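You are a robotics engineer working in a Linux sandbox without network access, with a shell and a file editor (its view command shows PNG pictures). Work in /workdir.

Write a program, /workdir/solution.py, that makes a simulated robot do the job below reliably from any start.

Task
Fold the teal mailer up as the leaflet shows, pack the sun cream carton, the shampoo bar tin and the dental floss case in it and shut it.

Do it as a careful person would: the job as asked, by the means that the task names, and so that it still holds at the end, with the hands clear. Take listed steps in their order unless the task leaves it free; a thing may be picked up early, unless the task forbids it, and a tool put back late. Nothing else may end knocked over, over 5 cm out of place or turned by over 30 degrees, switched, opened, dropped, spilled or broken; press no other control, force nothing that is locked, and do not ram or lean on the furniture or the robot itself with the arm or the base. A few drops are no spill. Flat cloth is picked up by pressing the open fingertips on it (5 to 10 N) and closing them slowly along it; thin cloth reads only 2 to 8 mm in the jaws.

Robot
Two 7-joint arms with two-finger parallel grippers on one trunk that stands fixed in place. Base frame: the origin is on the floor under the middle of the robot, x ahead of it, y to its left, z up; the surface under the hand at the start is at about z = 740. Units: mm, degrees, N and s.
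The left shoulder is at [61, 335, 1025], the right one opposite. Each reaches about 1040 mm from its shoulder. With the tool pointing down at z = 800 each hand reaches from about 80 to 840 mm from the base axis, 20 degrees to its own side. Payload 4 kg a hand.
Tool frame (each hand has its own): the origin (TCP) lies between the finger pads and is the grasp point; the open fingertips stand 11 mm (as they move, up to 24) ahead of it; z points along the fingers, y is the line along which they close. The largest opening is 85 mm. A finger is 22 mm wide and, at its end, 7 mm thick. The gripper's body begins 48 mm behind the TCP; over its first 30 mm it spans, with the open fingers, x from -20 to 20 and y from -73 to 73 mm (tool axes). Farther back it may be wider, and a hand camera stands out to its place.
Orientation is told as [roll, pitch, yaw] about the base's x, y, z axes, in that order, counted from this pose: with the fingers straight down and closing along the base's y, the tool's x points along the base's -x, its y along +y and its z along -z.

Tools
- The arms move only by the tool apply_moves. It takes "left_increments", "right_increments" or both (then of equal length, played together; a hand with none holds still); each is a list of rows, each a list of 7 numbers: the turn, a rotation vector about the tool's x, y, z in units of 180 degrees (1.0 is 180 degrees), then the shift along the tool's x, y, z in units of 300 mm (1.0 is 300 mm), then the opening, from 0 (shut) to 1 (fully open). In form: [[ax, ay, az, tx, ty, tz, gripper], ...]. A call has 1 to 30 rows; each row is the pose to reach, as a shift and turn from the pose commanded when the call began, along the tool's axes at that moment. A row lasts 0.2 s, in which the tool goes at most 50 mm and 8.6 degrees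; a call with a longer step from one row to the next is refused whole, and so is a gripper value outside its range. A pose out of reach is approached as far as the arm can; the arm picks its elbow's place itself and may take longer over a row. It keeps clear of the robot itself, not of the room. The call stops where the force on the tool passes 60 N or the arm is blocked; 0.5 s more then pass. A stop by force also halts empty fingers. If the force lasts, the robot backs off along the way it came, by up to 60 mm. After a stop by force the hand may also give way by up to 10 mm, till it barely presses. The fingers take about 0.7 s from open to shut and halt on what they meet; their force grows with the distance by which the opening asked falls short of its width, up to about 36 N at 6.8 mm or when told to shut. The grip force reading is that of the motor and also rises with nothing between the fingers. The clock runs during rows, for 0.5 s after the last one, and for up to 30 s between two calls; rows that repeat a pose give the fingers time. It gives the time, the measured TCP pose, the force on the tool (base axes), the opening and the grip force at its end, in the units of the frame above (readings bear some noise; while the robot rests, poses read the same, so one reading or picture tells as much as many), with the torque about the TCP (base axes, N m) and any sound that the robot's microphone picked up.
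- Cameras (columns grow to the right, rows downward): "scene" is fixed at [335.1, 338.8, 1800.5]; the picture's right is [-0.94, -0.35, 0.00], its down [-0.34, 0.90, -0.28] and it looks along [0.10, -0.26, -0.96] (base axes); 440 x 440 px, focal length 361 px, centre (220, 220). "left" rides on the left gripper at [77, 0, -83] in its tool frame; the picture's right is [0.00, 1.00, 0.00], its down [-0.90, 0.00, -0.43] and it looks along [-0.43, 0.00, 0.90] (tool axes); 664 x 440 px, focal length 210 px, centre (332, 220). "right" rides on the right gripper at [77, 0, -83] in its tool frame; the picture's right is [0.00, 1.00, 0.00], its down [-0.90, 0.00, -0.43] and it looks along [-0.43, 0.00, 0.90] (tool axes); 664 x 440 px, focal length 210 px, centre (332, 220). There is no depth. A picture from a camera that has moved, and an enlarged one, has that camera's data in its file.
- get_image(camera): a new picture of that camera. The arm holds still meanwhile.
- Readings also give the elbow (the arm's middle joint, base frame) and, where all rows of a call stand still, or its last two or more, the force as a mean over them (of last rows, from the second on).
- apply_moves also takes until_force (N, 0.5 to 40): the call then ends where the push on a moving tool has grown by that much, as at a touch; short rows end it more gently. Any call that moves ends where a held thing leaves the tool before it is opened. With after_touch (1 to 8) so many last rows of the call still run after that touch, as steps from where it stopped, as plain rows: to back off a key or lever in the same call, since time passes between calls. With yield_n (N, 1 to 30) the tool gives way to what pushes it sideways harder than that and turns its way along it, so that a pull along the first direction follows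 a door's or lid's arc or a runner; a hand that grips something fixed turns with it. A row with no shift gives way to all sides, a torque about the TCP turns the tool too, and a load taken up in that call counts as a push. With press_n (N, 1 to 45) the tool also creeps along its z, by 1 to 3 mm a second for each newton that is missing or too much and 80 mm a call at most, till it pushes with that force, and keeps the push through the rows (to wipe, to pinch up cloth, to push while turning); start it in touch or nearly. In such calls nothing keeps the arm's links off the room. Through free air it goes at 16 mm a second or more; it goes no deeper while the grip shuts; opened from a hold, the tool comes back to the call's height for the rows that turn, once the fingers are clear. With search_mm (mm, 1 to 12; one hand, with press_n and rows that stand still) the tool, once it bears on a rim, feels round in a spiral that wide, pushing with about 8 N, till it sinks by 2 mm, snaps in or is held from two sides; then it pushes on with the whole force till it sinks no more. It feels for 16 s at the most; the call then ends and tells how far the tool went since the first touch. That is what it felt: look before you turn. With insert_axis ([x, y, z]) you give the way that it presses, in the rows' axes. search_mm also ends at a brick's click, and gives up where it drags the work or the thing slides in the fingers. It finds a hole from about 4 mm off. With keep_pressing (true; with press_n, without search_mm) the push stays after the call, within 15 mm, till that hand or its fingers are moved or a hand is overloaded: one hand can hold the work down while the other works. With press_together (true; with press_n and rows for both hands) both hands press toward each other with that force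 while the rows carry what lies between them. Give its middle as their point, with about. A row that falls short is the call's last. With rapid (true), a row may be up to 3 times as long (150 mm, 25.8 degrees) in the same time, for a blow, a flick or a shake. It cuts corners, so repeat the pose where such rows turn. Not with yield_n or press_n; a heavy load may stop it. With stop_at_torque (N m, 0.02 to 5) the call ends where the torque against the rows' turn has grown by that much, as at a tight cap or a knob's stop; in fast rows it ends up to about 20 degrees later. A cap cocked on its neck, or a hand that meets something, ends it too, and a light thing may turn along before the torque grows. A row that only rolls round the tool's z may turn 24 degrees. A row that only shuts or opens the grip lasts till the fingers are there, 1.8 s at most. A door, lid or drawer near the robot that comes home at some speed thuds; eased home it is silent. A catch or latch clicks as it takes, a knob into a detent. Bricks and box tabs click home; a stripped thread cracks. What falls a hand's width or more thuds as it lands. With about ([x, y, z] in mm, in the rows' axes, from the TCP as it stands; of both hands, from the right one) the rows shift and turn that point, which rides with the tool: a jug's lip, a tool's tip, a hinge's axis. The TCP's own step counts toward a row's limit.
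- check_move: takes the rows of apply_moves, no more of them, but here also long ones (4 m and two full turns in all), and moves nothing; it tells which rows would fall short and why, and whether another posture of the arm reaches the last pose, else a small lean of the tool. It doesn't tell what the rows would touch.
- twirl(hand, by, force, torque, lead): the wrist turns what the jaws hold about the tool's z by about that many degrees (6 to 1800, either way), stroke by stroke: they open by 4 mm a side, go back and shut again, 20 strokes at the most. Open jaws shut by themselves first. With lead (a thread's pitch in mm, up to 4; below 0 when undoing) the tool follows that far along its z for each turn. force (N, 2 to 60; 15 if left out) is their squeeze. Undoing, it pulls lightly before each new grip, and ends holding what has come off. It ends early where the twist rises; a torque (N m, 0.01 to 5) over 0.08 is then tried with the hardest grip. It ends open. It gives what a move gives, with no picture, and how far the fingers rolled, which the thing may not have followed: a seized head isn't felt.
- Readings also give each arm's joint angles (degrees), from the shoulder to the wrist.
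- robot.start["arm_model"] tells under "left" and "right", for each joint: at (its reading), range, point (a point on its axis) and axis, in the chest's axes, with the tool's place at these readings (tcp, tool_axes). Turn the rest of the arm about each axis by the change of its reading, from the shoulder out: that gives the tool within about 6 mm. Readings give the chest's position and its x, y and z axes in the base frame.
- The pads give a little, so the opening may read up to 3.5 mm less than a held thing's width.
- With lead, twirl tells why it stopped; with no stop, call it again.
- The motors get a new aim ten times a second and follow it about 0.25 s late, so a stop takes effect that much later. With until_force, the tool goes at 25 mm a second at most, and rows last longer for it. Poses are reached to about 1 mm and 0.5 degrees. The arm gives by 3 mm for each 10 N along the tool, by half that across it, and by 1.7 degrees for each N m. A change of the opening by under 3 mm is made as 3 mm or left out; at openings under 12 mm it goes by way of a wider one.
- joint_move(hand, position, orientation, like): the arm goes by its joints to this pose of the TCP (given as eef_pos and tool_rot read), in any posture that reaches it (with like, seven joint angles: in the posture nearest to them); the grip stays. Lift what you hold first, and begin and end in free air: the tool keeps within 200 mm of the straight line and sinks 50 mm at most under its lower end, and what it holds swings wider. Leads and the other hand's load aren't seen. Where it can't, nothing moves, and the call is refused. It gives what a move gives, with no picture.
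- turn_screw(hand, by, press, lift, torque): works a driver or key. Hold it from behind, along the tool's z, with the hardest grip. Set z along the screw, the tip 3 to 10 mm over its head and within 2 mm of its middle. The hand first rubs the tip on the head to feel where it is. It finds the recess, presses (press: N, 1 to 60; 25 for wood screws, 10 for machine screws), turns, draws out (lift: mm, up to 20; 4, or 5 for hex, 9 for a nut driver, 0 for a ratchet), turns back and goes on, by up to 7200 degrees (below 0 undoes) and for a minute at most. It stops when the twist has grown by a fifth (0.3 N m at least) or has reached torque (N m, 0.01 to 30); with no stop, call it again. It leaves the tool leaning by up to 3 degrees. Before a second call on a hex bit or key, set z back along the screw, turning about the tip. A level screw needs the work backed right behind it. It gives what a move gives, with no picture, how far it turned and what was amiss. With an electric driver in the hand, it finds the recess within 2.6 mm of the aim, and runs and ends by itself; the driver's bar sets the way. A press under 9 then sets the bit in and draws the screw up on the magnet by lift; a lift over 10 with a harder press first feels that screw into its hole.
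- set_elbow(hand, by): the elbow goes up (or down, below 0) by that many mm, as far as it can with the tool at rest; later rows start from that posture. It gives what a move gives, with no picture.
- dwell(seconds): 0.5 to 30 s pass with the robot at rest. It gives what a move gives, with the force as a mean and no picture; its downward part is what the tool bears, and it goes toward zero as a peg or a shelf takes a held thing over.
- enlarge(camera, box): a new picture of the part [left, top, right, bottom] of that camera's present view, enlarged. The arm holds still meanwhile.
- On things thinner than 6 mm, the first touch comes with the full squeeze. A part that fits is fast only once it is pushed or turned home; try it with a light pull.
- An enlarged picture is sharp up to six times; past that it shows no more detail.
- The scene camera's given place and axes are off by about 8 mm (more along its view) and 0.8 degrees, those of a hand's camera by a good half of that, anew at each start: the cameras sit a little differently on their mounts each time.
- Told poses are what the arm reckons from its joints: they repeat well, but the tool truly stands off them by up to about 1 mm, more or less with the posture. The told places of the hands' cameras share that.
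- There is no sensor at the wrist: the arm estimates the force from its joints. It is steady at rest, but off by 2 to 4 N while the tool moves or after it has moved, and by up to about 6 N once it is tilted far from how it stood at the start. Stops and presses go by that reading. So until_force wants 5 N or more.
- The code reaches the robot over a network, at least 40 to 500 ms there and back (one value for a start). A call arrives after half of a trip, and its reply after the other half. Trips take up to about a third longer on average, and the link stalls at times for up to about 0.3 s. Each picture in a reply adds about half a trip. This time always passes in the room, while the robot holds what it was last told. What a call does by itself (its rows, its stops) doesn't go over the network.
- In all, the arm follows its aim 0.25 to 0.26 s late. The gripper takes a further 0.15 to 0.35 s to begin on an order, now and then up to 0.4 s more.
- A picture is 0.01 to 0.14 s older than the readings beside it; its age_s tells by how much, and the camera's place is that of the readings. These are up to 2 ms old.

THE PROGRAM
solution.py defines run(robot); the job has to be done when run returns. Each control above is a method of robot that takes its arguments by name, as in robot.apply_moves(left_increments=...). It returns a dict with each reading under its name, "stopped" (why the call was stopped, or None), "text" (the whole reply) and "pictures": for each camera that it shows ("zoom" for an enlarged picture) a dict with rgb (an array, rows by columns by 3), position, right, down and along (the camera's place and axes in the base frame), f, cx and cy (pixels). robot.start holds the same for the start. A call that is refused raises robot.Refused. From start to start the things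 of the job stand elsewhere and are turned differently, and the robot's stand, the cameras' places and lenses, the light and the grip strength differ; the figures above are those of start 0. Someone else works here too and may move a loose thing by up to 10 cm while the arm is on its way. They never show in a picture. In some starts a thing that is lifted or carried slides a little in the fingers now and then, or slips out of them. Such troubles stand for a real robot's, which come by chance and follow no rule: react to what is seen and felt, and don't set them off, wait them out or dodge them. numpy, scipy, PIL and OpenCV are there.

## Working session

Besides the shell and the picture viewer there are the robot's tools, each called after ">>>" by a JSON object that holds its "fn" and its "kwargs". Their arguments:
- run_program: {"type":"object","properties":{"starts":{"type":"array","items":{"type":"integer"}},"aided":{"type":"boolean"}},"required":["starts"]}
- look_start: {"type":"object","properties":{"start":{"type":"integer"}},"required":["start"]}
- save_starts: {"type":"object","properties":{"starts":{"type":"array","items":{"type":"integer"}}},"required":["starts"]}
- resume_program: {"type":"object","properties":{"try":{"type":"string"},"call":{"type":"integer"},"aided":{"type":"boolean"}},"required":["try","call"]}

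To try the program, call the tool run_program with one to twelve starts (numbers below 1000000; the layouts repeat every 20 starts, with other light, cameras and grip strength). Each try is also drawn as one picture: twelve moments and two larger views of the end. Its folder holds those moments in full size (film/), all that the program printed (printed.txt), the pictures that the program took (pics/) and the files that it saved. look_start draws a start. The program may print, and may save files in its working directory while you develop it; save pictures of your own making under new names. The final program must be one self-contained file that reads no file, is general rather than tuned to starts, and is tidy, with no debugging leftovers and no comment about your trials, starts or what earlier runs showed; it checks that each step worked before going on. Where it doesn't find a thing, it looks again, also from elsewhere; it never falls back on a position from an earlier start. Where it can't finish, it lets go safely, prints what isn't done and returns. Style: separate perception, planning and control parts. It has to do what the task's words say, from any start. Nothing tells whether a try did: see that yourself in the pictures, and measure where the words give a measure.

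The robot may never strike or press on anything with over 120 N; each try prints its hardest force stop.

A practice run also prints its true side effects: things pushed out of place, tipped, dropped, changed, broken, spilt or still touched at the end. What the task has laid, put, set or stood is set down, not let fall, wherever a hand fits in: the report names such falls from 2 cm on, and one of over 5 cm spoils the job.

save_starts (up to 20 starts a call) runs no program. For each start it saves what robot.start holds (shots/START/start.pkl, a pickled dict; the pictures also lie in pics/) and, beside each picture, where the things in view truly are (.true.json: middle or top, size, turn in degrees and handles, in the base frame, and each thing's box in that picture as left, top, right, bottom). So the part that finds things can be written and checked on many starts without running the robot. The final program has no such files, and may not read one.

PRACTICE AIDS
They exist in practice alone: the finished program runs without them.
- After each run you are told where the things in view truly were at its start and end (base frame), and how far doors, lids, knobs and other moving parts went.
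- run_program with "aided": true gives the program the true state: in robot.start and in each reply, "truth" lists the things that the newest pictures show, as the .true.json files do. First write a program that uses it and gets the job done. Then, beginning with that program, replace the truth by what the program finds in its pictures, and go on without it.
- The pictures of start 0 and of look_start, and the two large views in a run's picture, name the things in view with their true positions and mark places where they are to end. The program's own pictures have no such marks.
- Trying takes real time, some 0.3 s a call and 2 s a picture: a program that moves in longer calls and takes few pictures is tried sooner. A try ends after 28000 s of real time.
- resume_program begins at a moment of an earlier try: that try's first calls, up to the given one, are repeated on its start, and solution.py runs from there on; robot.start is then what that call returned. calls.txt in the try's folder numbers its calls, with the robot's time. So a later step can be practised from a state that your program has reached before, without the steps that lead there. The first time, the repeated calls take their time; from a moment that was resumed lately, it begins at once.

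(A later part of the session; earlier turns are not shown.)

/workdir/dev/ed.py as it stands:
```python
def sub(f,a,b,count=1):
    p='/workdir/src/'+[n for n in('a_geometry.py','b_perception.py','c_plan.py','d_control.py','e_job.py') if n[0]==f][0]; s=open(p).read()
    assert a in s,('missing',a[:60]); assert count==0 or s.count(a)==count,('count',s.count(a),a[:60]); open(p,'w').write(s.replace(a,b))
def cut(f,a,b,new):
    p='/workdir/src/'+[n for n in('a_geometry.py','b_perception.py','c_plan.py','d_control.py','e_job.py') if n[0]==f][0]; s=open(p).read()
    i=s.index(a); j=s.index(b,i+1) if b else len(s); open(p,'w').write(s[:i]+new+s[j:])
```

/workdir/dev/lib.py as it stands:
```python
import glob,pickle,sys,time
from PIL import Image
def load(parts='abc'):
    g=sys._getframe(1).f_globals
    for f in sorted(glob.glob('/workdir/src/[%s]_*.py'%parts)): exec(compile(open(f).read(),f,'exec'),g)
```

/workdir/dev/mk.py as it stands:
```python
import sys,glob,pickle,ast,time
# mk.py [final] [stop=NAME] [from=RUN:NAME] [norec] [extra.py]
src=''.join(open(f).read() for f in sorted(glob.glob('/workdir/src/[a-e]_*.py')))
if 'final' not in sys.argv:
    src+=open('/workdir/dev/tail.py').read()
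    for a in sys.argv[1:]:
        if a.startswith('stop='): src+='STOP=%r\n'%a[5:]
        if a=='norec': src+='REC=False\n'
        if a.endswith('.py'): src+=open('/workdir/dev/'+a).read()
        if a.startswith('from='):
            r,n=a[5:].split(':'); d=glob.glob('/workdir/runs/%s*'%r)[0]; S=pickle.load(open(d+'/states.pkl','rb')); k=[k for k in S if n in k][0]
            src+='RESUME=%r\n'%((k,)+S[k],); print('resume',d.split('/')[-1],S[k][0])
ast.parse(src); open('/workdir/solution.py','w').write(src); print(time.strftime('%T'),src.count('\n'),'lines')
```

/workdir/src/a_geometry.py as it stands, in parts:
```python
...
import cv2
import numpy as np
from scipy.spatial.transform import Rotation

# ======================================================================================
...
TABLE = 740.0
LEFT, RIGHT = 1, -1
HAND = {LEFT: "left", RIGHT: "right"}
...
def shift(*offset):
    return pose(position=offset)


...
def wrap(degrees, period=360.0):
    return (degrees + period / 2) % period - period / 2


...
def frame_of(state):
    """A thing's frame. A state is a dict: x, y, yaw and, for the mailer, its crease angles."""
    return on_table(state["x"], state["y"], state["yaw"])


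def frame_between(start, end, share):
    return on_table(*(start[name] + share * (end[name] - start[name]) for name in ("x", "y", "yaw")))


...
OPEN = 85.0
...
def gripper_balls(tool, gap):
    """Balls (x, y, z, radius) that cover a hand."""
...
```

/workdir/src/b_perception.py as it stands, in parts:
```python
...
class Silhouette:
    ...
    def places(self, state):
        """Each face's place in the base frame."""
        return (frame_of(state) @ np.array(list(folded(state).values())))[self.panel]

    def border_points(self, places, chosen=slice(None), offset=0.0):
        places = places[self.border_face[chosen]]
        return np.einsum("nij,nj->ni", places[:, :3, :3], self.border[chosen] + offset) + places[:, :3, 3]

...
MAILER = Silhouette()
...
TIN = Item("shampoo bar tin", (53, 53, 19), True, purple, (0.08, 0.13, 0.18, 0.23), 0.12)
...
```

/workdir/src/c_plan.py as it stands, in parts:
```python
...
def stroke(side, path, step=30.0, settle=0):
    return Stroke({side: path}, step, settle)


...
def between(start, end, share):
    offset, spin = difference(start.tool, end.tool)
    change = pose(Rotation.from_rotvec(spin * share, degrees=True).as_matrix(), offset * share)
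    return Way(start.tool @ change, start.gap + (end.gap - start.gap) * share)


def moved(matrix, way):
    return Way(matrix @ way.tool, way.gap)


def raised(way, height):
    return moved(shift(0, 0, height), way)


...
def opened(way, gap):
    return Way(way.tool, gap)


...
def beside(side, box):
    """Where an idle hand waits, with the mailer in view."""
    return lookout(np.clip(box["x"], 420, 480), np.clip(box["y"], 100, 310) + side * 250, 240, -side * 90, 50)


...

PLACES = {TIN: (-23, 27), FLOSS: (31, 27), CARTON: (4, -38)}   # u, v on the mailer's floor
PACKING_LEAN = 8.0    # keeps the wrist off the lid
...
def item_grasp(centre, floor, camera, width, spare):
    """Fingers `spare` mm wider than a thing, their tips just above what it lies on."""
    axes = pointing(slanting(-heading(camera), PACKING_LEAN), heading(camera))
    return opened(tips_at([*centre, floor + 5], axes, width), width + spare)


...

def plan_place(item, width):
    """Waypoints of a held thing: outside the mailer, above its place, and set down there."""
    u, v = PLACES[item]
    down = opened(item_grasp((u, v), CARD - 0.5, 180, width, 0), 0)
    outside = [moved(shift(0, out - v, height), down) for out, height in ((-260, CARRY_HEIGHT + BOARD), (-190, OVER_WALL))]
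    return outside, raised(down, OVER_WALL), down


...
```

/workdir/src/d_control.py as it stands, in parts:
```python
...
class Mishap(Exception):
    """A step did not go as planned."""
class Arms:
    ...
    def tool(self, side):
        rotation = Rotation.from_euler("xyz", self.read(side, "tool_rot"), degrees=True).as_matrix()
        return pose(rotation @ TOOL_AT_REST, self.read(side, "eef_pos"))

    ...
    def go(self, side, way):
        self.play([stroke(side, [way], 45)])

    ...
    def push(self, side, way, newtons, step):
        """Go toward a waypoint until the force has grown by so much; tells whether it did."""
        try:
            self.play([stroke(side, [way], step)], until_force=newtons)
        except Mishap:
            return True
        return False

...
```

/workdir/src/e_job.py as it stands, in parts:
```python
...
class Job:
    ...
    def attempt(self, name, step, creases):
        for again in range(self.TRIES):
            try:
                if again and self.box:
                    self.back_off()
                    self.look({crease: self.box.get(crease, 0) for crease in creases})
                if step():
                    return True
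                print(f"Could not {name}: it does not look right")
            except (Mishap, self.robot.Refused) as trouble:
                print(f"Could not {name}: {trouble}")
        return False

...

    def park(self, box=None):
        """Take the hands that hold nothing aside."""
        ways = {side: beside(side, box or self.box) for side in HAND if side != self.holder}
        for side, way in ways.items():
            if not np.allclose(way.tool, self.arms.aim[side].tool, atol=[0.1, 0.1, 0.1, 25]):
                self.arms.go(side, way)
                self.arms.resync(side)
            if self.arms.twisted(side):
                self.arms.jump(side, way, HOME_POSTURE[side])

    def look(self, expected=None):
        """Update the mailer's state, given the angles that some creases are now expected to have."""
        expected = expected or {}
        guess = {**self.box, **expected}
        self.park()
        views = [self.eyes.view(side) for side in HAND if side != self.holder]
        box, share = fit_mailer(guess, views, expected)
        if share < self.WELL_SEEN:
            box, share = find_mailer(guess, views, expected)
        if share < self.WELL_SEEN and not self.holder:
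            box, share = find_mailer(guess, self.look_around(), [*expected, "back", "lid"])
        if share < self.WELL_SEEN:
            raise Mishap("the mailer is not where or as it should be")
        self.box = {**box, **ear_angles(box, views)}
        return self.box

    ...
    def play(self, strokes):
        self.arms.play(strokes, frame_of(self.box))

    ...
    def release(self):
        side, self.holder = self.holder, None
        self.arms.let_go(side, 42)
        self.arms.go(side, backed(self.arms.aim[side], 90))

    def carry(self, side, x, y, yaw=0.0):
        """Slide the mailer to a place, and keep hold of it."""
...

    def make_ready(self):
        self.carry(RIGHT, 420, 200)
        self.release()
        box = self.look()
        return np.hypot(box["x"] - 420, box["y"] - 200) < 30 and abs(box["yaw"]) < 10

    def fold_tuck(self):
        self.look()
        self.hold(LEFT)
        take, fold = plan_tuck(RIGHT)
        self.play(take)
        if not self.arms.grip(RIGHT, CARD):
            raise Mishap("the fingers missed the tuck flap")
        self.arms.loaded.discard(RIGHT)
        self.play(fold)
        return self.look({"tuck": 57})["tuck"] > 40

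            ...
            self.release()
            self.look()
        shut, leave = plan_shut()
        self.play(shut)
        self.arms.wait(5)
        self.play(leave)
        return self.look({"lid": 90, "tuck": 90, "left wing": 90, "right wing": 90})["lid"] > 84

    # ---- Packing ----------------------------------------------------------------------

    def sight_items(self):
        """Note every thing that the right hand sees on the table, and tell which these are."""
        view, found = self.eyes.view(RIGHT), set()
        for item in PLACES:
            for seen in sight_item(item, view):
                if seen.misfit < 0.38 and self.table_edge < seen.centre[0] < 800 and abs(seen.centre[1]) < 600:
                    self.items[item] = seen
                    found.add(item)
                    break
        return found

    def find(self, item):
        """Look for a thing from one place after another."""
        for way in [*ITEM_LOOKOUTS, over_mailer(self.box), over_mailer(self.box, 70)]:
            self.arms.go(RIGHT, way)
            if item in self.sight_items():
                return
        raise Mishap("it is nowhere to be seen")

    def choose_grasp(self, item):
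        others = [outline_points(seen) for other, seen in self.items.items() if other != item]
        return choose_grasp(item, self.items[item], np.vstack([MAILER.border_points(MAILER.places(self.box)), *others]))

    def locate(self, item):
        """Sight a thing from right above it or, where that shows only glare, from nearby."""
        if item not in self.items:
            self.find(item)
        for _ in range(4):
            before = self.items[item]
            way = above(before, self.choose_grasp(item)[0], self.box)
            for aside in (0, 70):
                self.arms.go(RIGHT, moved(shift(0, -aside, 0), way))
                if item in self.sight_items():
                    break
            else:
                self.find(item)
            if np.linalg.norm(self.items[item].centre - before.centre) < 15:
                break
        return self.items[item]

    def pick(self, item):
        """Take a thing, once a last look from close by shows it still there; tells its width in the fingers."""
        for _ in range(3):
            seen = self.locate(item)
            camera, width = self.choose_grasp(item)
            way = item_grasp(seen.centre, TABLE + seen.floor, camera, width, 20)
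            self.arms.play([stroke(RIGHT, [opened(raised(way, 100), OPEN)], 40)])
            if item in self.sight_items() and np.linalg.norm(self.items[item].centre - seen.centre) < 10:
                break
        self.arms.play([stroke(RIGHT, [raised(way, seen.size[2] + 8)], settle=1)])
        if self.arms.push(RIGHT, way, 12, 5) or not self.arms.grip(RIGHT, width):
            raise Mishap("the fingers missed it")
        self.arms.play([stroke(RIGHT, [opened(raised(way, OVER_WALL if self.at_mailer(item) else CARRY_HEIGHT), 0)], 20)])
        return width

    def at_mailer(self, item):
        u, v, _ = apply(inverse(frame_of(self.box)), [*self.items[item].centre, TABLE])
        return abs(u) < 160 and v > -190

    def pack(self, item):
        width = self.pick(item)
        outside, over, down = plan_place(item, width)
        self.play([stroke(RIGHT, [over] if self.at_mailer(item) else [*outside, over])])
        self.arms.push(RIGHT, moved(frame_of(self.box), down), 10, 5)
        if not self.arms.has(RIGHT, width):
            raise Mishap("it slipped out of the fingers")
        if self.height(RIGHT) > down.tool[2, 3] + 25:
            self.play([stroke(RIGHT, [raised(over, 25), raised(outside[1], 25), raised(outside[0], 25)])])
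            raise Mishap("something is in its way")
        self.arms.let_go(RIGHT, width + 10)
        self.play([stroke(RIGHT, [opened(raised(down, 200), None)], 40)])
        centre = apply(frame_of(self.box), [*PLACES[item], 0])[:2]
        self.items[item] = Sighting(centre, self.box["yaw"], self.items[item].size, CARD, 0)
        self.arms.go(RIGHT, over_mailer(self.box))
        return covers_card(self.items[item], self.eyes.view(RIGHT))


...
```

```bash
cd /workdir/dev; ./sm 042 | cut -c1-250 | sed 's/ B=.*F=[0-9]* / /'; grep -A75 "== pack the shampoo" ../runs/042_start15/log.txt | cut -c1-170
```

```text
042_start11: t=550 rFE=90 lBE=90 lI=93 lW=86 lO=90 lG=90 lFE=90 T=89 sun c[4 -39 13] shamp[-17 27 12] denta[39 24 11]
!! Could not pack the dental floss case: stopped in row 7 (right hand): the held thing left the tool; the commanded pose is now the measured one
!! The mailer is folded, packed and shut.
042_start12: t=580 rG=89 lI=93 rW=90 rFE=90 lFE=90 rO=90 T=89 sun c[7 -39 13] shamp[-17 27 12] denta[40 24 11]
!! The mailer is folded, packed and shut.
042_start13: t=547 F=89 B=91 rO=90 rI=87 rFE=90 rBE=90 rW=92 lO=90 lFE=90 lBE=90 lG=89 lI=92 lW=87 L=91 rG=89 T=89 sun c[6 -40 13] shamp[-18 26 12] denta[39 24 11]
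!! Could not pack the shampoo bar tin: the fingers missed it
!! The mailer is folded, packed and shut.
042_start14: t=507 lG=89 lI=94 lW=85 lO=90 rFE=90 lFE=90 T=89 sun c[5 -39 13] shamp[-16 28 12] denta[40 24 11]
!! The mailer is folded, packed and shut.
042_start15: t=592 sun c[8 -38 13] shamp[-11 28 12] denta[42 24 11]
!! Could not pack the shampoo bar tin: the fingers missed it
!! The mailer is folded, packed and shut.
042_start16: t=550 rO=90 rG=-0 lFE=90 lI=89 rI=92 rW=88 rFE=90 T=-0 sun c[297 -568 16] shamp[-24 25 12] denta[27 4 11]
!! Could not pack the dental floss case: something is in its way
!! Could not pack the dental floss case: something is in its way
!! Could not pack the dental floss case: something is in its way
!! Could not pack the dental floss case: something is in its way
!! Could not pack the dental floss case: something is in its way
!! Could not pack the dental floss case: something is in its way
!! Not done: pack the dental floss case, pack the sun cream carton, fold the tuck flap, fold in the right wing, fold in the left wing, shut the lid
042_start17: t=548 lO=90 lBE=90 rO=90 lFE=90 rI=90 lW=87 rBE=90 L=91 lI=92 rW=90 rG=89 rFE=90 lG=90 T=89 sun c[4 -39 13] shamp[-18 28 12] denta[38 25 11]
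!! The mailer is folded, packed and shut.
042_start18: t=552 rBE=90 rO=90 L=91 lW=88 lFE=90 rW=90 rFE=90 lI=91 lG=89 rI=90 rG=89 T=89 sun c[4 -40 13] shamp[-16 27 12] denta[40 24 11]
!! Could not pack the sun cream carton: the fingers missed it
!! The mailer is folded, packed and shut.
042_start9: t=555 lO=90 rW=87 rG=90 lI=90 lW=90 lG=90 lFE=90 rFE=90 T=89 sun c[7 -39 13] shamp[-16 27 12] denta[41 23 11]
!! Could not pack the shampoo bar tin: the fingers missed it
!! The mailer is folded, packed and shut.
== pack the shampoo bar tin call 168 t=356 edge 262
169 find R[57 -431 291] F[0 1 0] w85 [-3 0 0 0]  
170 SEE shamp m0.11 [-1 1] h179 f6 denta m0.09 [-2 1] h170 f6 sun c m0.13 [0 2] h76 f6
171 locate R[193 -538 161] F[0 1 1] w85  
172 SEE shamp m0.07 [0 0] h29 f6 denta m0.08 [-2 1] h168 f6 sun c m0.37 [3 0] h76 f6
173 pick R[156 -471 121] F[1 2 1] w85  
174 SEE shamp m0.04 [-1 1] h81 f6 denta m0.12 [-2 1] h170 f6 sun c m0.14 [1 2] h75 f6
175 pick R[156 -473 44] F[0 2 0] w73  
176 pick R[156 -473 26] F[-1 2 3] w74 e10  stopped in row 6 (right hand): the force on the tool changed by as much as 
!! Could not pack the shampoo bar tin: the fingers missed it
177 back_off R[156 -473 30] F[1 3 0] w85  
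178 back_off R[151 -463 100] F[0 0 1] w85  
179 back_off R[150 -463 230] F[1 1 -1] w85  
180 park R[-3 -242 232] F[0 -2 -2] w85  
182 LOOK fit_ 2: s0.81 err[4.2 -0.2 0.4] 0.1s
183 locate R[191 -536 158] F[1 0 1] w85 [-4 0 0 0]  
184 SEE shamp m0.07 [0 1] h29 f6 denta m0.08 [-2 1] h169 f6 sun c m0.38 [4 0] h76 f6
185 locate R[181 -537 158] F[-1 1 -1] w85  
186 SEE shamp m0.05 [-1 0] h44 f6 denta m0.10 [-3 1] h169 f6 sun c m0.36 [1 -2] h76 f6
187 pick R[125 -481 119] F[2 0 1] w85  
188 SEE shamp m0.02 [-1 1] h179 f6 denta m0.07 [-2 2] h169 f6 sun c m0.07 [0 1] h76 f6
189 pick R[126 -481 42] F[-1 1 0] w73  
190 pick R[126 -481 14] F[0 -2 -1] w73  
191 pick R[127 -482 10] F[0 -2 -1] w53 inhand[50 -22 7] t0 inhand[-3 -1 15] t0  
192 pick R[126 -482 42] F[0 0 -2] w53 inhand[-4 0 15] t0  
193 pack R[-23 28 100] F[1 -1 -1] w53 inhand[-3 0 15] t0  
194 pack R[-23 28 9] F[1 0 -1] w53 inhand[-3 0 14] t0  
195 pack R[-23 28 11] F[1 0 -1] w63  
196 pack R[-24 28 211] F[2 0 -1] w63  
197 pack R[-15 -57 270] F[-1 0 0] w83  
== pack the dental floss case call 198 t=405 edge 262
199 locate R[213 -590 156] F[2 1 -1] w83  
200 SEE denta m0.05 [-1 1] h168 f6 sun c m0.35 [7 -1] h76 f6
201 pick R[230 -513 119] F[-1 1 1] w83  
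202 SEE denta m0.10 [-1 3] h168 f6
203 pick R[228 -513 39] F[0 3 0] w70  
204 pick R[229 -514 14] F[-1 -1 0] w70  
205 pick R[229 -514 9] F[0 -1 0] w50 inhand[-3 0 17] t0  
206 pick R[229 -514 41] F[1 0 -1] w50 inhand[-3 0 15] t0  
207 pack R[31 28 101] F[1 1 0] w50 inhand[-3 0 16] t1  
208 pack R[31 28 9] F[0 1 1] w50 inhand[50 0 11] t0 inhand[-3 0 16] t1  
209 pack R[31 28 11] F[0 1 1] w60  
210 pack R[31 28 211] F[1 0 0] w60  
211 pack R[-15 -57 270] F[0 1 -1] w83  
== pack the sun cream carton call 212 t=436 edge 262
213 locate R[62 -534 158] F[-1 0 0] w83  
214 SEE sun c m0.18 [1 0] h75 f6
215 pick R[75 -457 121] F[1 0 -1] w83  
216 SEE sun c m0.07 [1 3] h76 f6
217 pick R[74 -458 42] F[1 2 1] w56  
218 pick R[74 -458 13] F[-1 0 0] w56  
219 pick R[74 -458 10] F[-1 0 0] w35 inhand[-2 0 17] t0  
220 pick R[75 -458 42] F[0 1 0] w35 inhand[-2 -1 16] t0  
221 pack R[3 -37 100] F[0 0 0] w35 inhand[-2 0 16] t1  
222 pack R[3 -37 8] F[1 1 0] w35 inhand[-3 0 16] t1  
223 pack R[3 -37 10] F[1 1 0] w46  
224 pack R[3 -37 211] F[-1 1 0] w46  
225 pack R[-15 -57 271] F[1 0 0] w85  
== fold the tuck flap call 226 t=466 edge 262
227 park R[-3 -241 233] F[1 -1 -1] w85  
229 LOOK fit_ 2: s0.83 err[4.3 -0.2 0.4] 0.1s
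230 hold L[-67 40 39] F[-1 0 0] w51  
231 hold L[-66 39 35] F[-1 -1 1] w3 [0 0 0 0]  
232 fold_tuck R[134 -60 224] F[0 -2 1] w61  
233 fold_tuck R[132 -55 221] F[1 -2 0] w3  
234 fold_tuck R[88 -55 193] F[3 -3 4] w3 q[20 61 -24 126 22 -86 110] T=113 [-1 0 0 0]  
235 fold_tuck R[100 -55 217] F[2 0 1] w3 q[-3 46 -51 112 23 -17 64] L=-24 T=61 [0 0 0 0]  
236 fold_tuck R[100 -56 218] F[1 -1 0] w30 q[-3 46 -51 112 23 -17 64] T=58  
237 fold_tuck R[69 -129 259] F[1 -1 0] w30  
238 park R[-1 -243 234] F[2 -1 1] w85  
239 LOOK fit_ 1: s0.84 err[2.3 0.2 -0.3] T=58/58 0.1s
== fold in the right wing call 239 t=491 edge 262
240 fold_wing R[166 -149 106] F[2 -2 0] w85 [-2 0 0 0]  
241 fold_wing R[88 -59 131] F[3 -3 0] w70 L=-22 rG=139 [-2 1 1 0]  
242 fold_wing R[82 -52 133] F[2 -3 0] w15 rG=165 [-2 0 0 0]  
243 fold_wing R[82 -181 133] F[2 -1 0] w85 rG=97  
```

```bash
cd /workdir/dev; cp -r ../src /tmp/src_042; cat > /tmp/e.py <<'EOF'
from ed import *
sub('a','''import numpy as np
from scipy.spatial.transform''','''import numpy as np
from scipy.spatial import KDTree
from scipy.spatial.transform''')
sub('c','''PLACES = {TIN''','''PACKING_PLACE = {"x": 420.0, "y": 200.0, "yaw": 0.0}
PLACES = {TIN''')
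cut('c','def choose_grasp(','def plan_place','''def clearance(ways, obstacles):
    """The least room between the hand, at any of these waypoints, and these points."""
    balls = np.vstack([gripper_balls(*way) for way in ways])
    return np.min(KDTree(obstacles).query(balls[:, :3])[0] - balls[:, 3])


def route(start, goal, obstacles):
    """A path (base frame) that clears these points: straight, round them by the right, or over them."""
    def aside(way):
        return moved(shift(0, min(0, obstacles[:, 1].min() - 150 - way.tool[1, 3]), 0), way)

    def aloft(way):
        return raised(way, max(0, obstacles[:, 2].max() + 50 - way.tool[2, 3]))

    def room(path):
        ways = [between(a, b, k / 12) for a, b in zip([start, *path], path) for k in range(1, 13)
                if not np.allclose(a.tool, b.tool)]
        return min(15, clearance([opened(way, OPEN) for way in ways[:-1] or [goal]], obstacles))

    return max([goal], [aside(start), aside(goal), goal], [aloft(start), aloft(goal), goal], key=room)


def choose_grasp(item, seen, obstacles):
    """The camera's heading and the width to grasp at which the hand best clears these points."""
    length, width, _ = seen.size
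    if item.round and length == width:
        options = [(camera, width) for camera in range(0, 171, 15)]
    else:
        options = [(seen.heading, width)] + [(seen.heading + 90, length)] * (length < 60)
    options = [(wrap(camera - 90, 180) + 90, across) for camera, across in options]

    def merit(option):
        room = clearance([item_grasp(seen.centre, TABLE + seen.floor, *option, 20)], obstacles)
        return min(room, 4) + 0.3 * option[1] - 0.02 * abs(option[0] - 120)

    return max(options, key=merit)


''')
sub('e','''            except (Mishap, self.robot.Refused) as trouble:
                print(f"Could not {name}: {trouble}")''','''            except (Mishap, self.robot.Refused) as trouble:
                print(f"Could not {name}: {trouble}")''')
cut('e','    def park(self','        for side, way in ways','''    def free_hands(self):
        return [side for side in HAND if side not in self.arms.loaded]

    def park(self, box=None):
        """Take the hands that hold nothing aside."""
        ways = {side: beside(side, box or self.box) for side in self.free_hands()}
''')
sub('e','for side in HAND if side != self.holder]\n        box, share','for side in self.free_hands()]\n        box, share')
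sub('e','if share < self.WELL_SEEN and not self.holder:','if share < self.WELL_SEEN and not self.arms.loaded:')
cut('e','    def make_ready(self)','    def fold_tuck','')
sub('e','''    # ---- Packing ----------------------------------------------------------------------

''','''    # ---- Packing ----------------------------------------------------------------------

    def make_ready(self):
        """Have the mailer stand free where the right hand reaches into it."""
        if self.holder or distance(self.box, PACKING_PLACE) > 25:
            self.carry(self.holder or LEFT, **PACKING_PLACE)
            self.release()
            self.look()
        return distance(self.box, PACKING_PLACE) <= 25

    def obstacles(self):
        return MAILER.border_points(MAILER.places(self.box))

    def travel(self, goal, step=45.0):
        """Take the right hand to a waypoint (base frame), clear of the mailer."""
        self.arms.play([stroke(RIGHT, route(self.arms.aim[RIGHT], goal, self.obstacles()), step)])

''')
sub('a','''def frame_between(''','''def distance(one, other):
    """How far two states are apart, with a turn counted as the shift that it makes 100 mm out."""
    return np.linalg.norm([one["x"] - other["x"], one["y"] - other["y"], 100 * np.radians(wrap(one["yaw"] - other["yaw"]))])


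def frame_between(''')
sub('e','''            self.arms.go(RIGHT, way)
            if item in self.sight_items():''','''            self.travel(way)
            if item in self.sight_items():''')
sub('e','np.vstack([MAILER.border_points(MAILER.places(self.box)), *others])','np.vstack([self.obstacles(), *others])')
sub('e','self.arms.go(RIGHT, moved(shift(0, -aside, 0), way))','self.travel(moved(shift(0, -aside, 0), way))')
sub('e','self.arms.play([stroke(RIGHT, [opened(raised(way, 100), OPEN)], 40)])','self.travel(opened(raised(way, 100), OPEN), 40)')
cut('e','    def pack(self','        self.arms.push(RIGHT, moved(frame_of(self.box), down)','''    def follow_mailer(self):
        """Look at the mailer, but keep its old place unless it has clearly been moved."""
        before = self.box
        if distance(self.look(), before) < 8:
            self.box = before

    def pack(self, item):
        if not self.make_ready():
            raise Mishap("the mailer is out of reach")
        width = self.pick(item)
        outside, over, down = plan_place(item, width)
        if not self.at_mailer(item):
            self.follow_mailer()
            self.travel(moved(frame_of(self.box), outside[0]), 30)
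            self.play([stroke(RIGHT, outside[1:])])
        self.play([stroke(RIGHT, [over])])
''')
EOF
PYTHONPATH=. python3 /tmp/e.py; sed -n '/def pack/,$p' ../src/e_job.py
```

```text
    def pack(self, item):
        if not self.make_ready():
            raise Mishap("the mailer is out of reach")
        width = self.pick(item)
        outside, over, down = plan_place(item, width)
        if not self.at_mailer(item):
            self.follow_mailer()
            self.travel(moved(frame_of(self.box), outside[0]), 30)
            self.play([stroke(RIGHT, outside[1:])])
        self.play([stroke(RIGHT, [over])])
        self.arms.push(RIGHT, moved(frame_of(self.box), down), 10, 5)
        if not self.arms.has(RIGHT, width):
            raise Mishap("it slipped out of the fingers")
        if self.height(RIGHT) > down.tool[2, 3] + 25:
            self.play([stroke(RIGHT, [raised(over, 25), raised(outside[1], 25), raised(outside[0], 25)])])
            raise Mishap("something is in its way")
        self.arms.let_go(RIGHT, width + 10)
        self.play([stroke(RIGHT, [opened(raised(down, 200), None)], 40)])
        centre = apply(frame_of(self.box), [*PLACES[item], 0])[:2]
        self.items[item] = Sighting(centre, self.box["yaw"], self.items[item].size, CARD, 0)
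        self.arms.go(RIGHT, over_mailer(self.box))
        return covers_card(self.items[item], self.eyes.view(RIGHT))


def run(robot):
    Job(robot).run()
```

```bash
cd /workdir/dev; cat > /tmp/e.py <<'EOF'
from ed import *
sub('e','''            self.follow_mailer()
            self.travel(moved(frame_of(self.box), outside[0]), 30)
            self.play([stroke(RIGHT, outside[1:])])
''','''            self.travel(moved(frame_of(self.box), outside[0]), 30)
            self.follow_mailer()
            self.play([stroke(RIGHT, outside[1:])])
''')
sub('e','''            except (Mishap, self.robot.Refused) as trouble:
                print(f"Could not {name}: {trouble}")''','''            except Exception as trouble:   # a mishap, a refused call or a picture that no model fits
                print(f"Could not {name}: {trouble}")''')
EOF
PYTHONPATH=. python3 /tmp/e.py; python3 mk.py; time python3 mock2.py 16 3 7 2>&1 | grep -v "table -17\|left back ear\|shut/park" | cut -c1-170
```

```text
08:34:31 1686 lines
start 16
The mailer is folded, packed and shut.
218 calls 392 s
start 3
97 lock_wall/park (13) slack right 0 row 12 [  -7.  102. -136.  108.  -86.  -88.  175.]
jump right
The mailer is folded, packed and shut.
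219 calls 392 s
start 7
The mailer is folded, packed and shut.
219 calls 391 s
real	0m22.533s
user	0m21.597s
sys	0m0.181s
```

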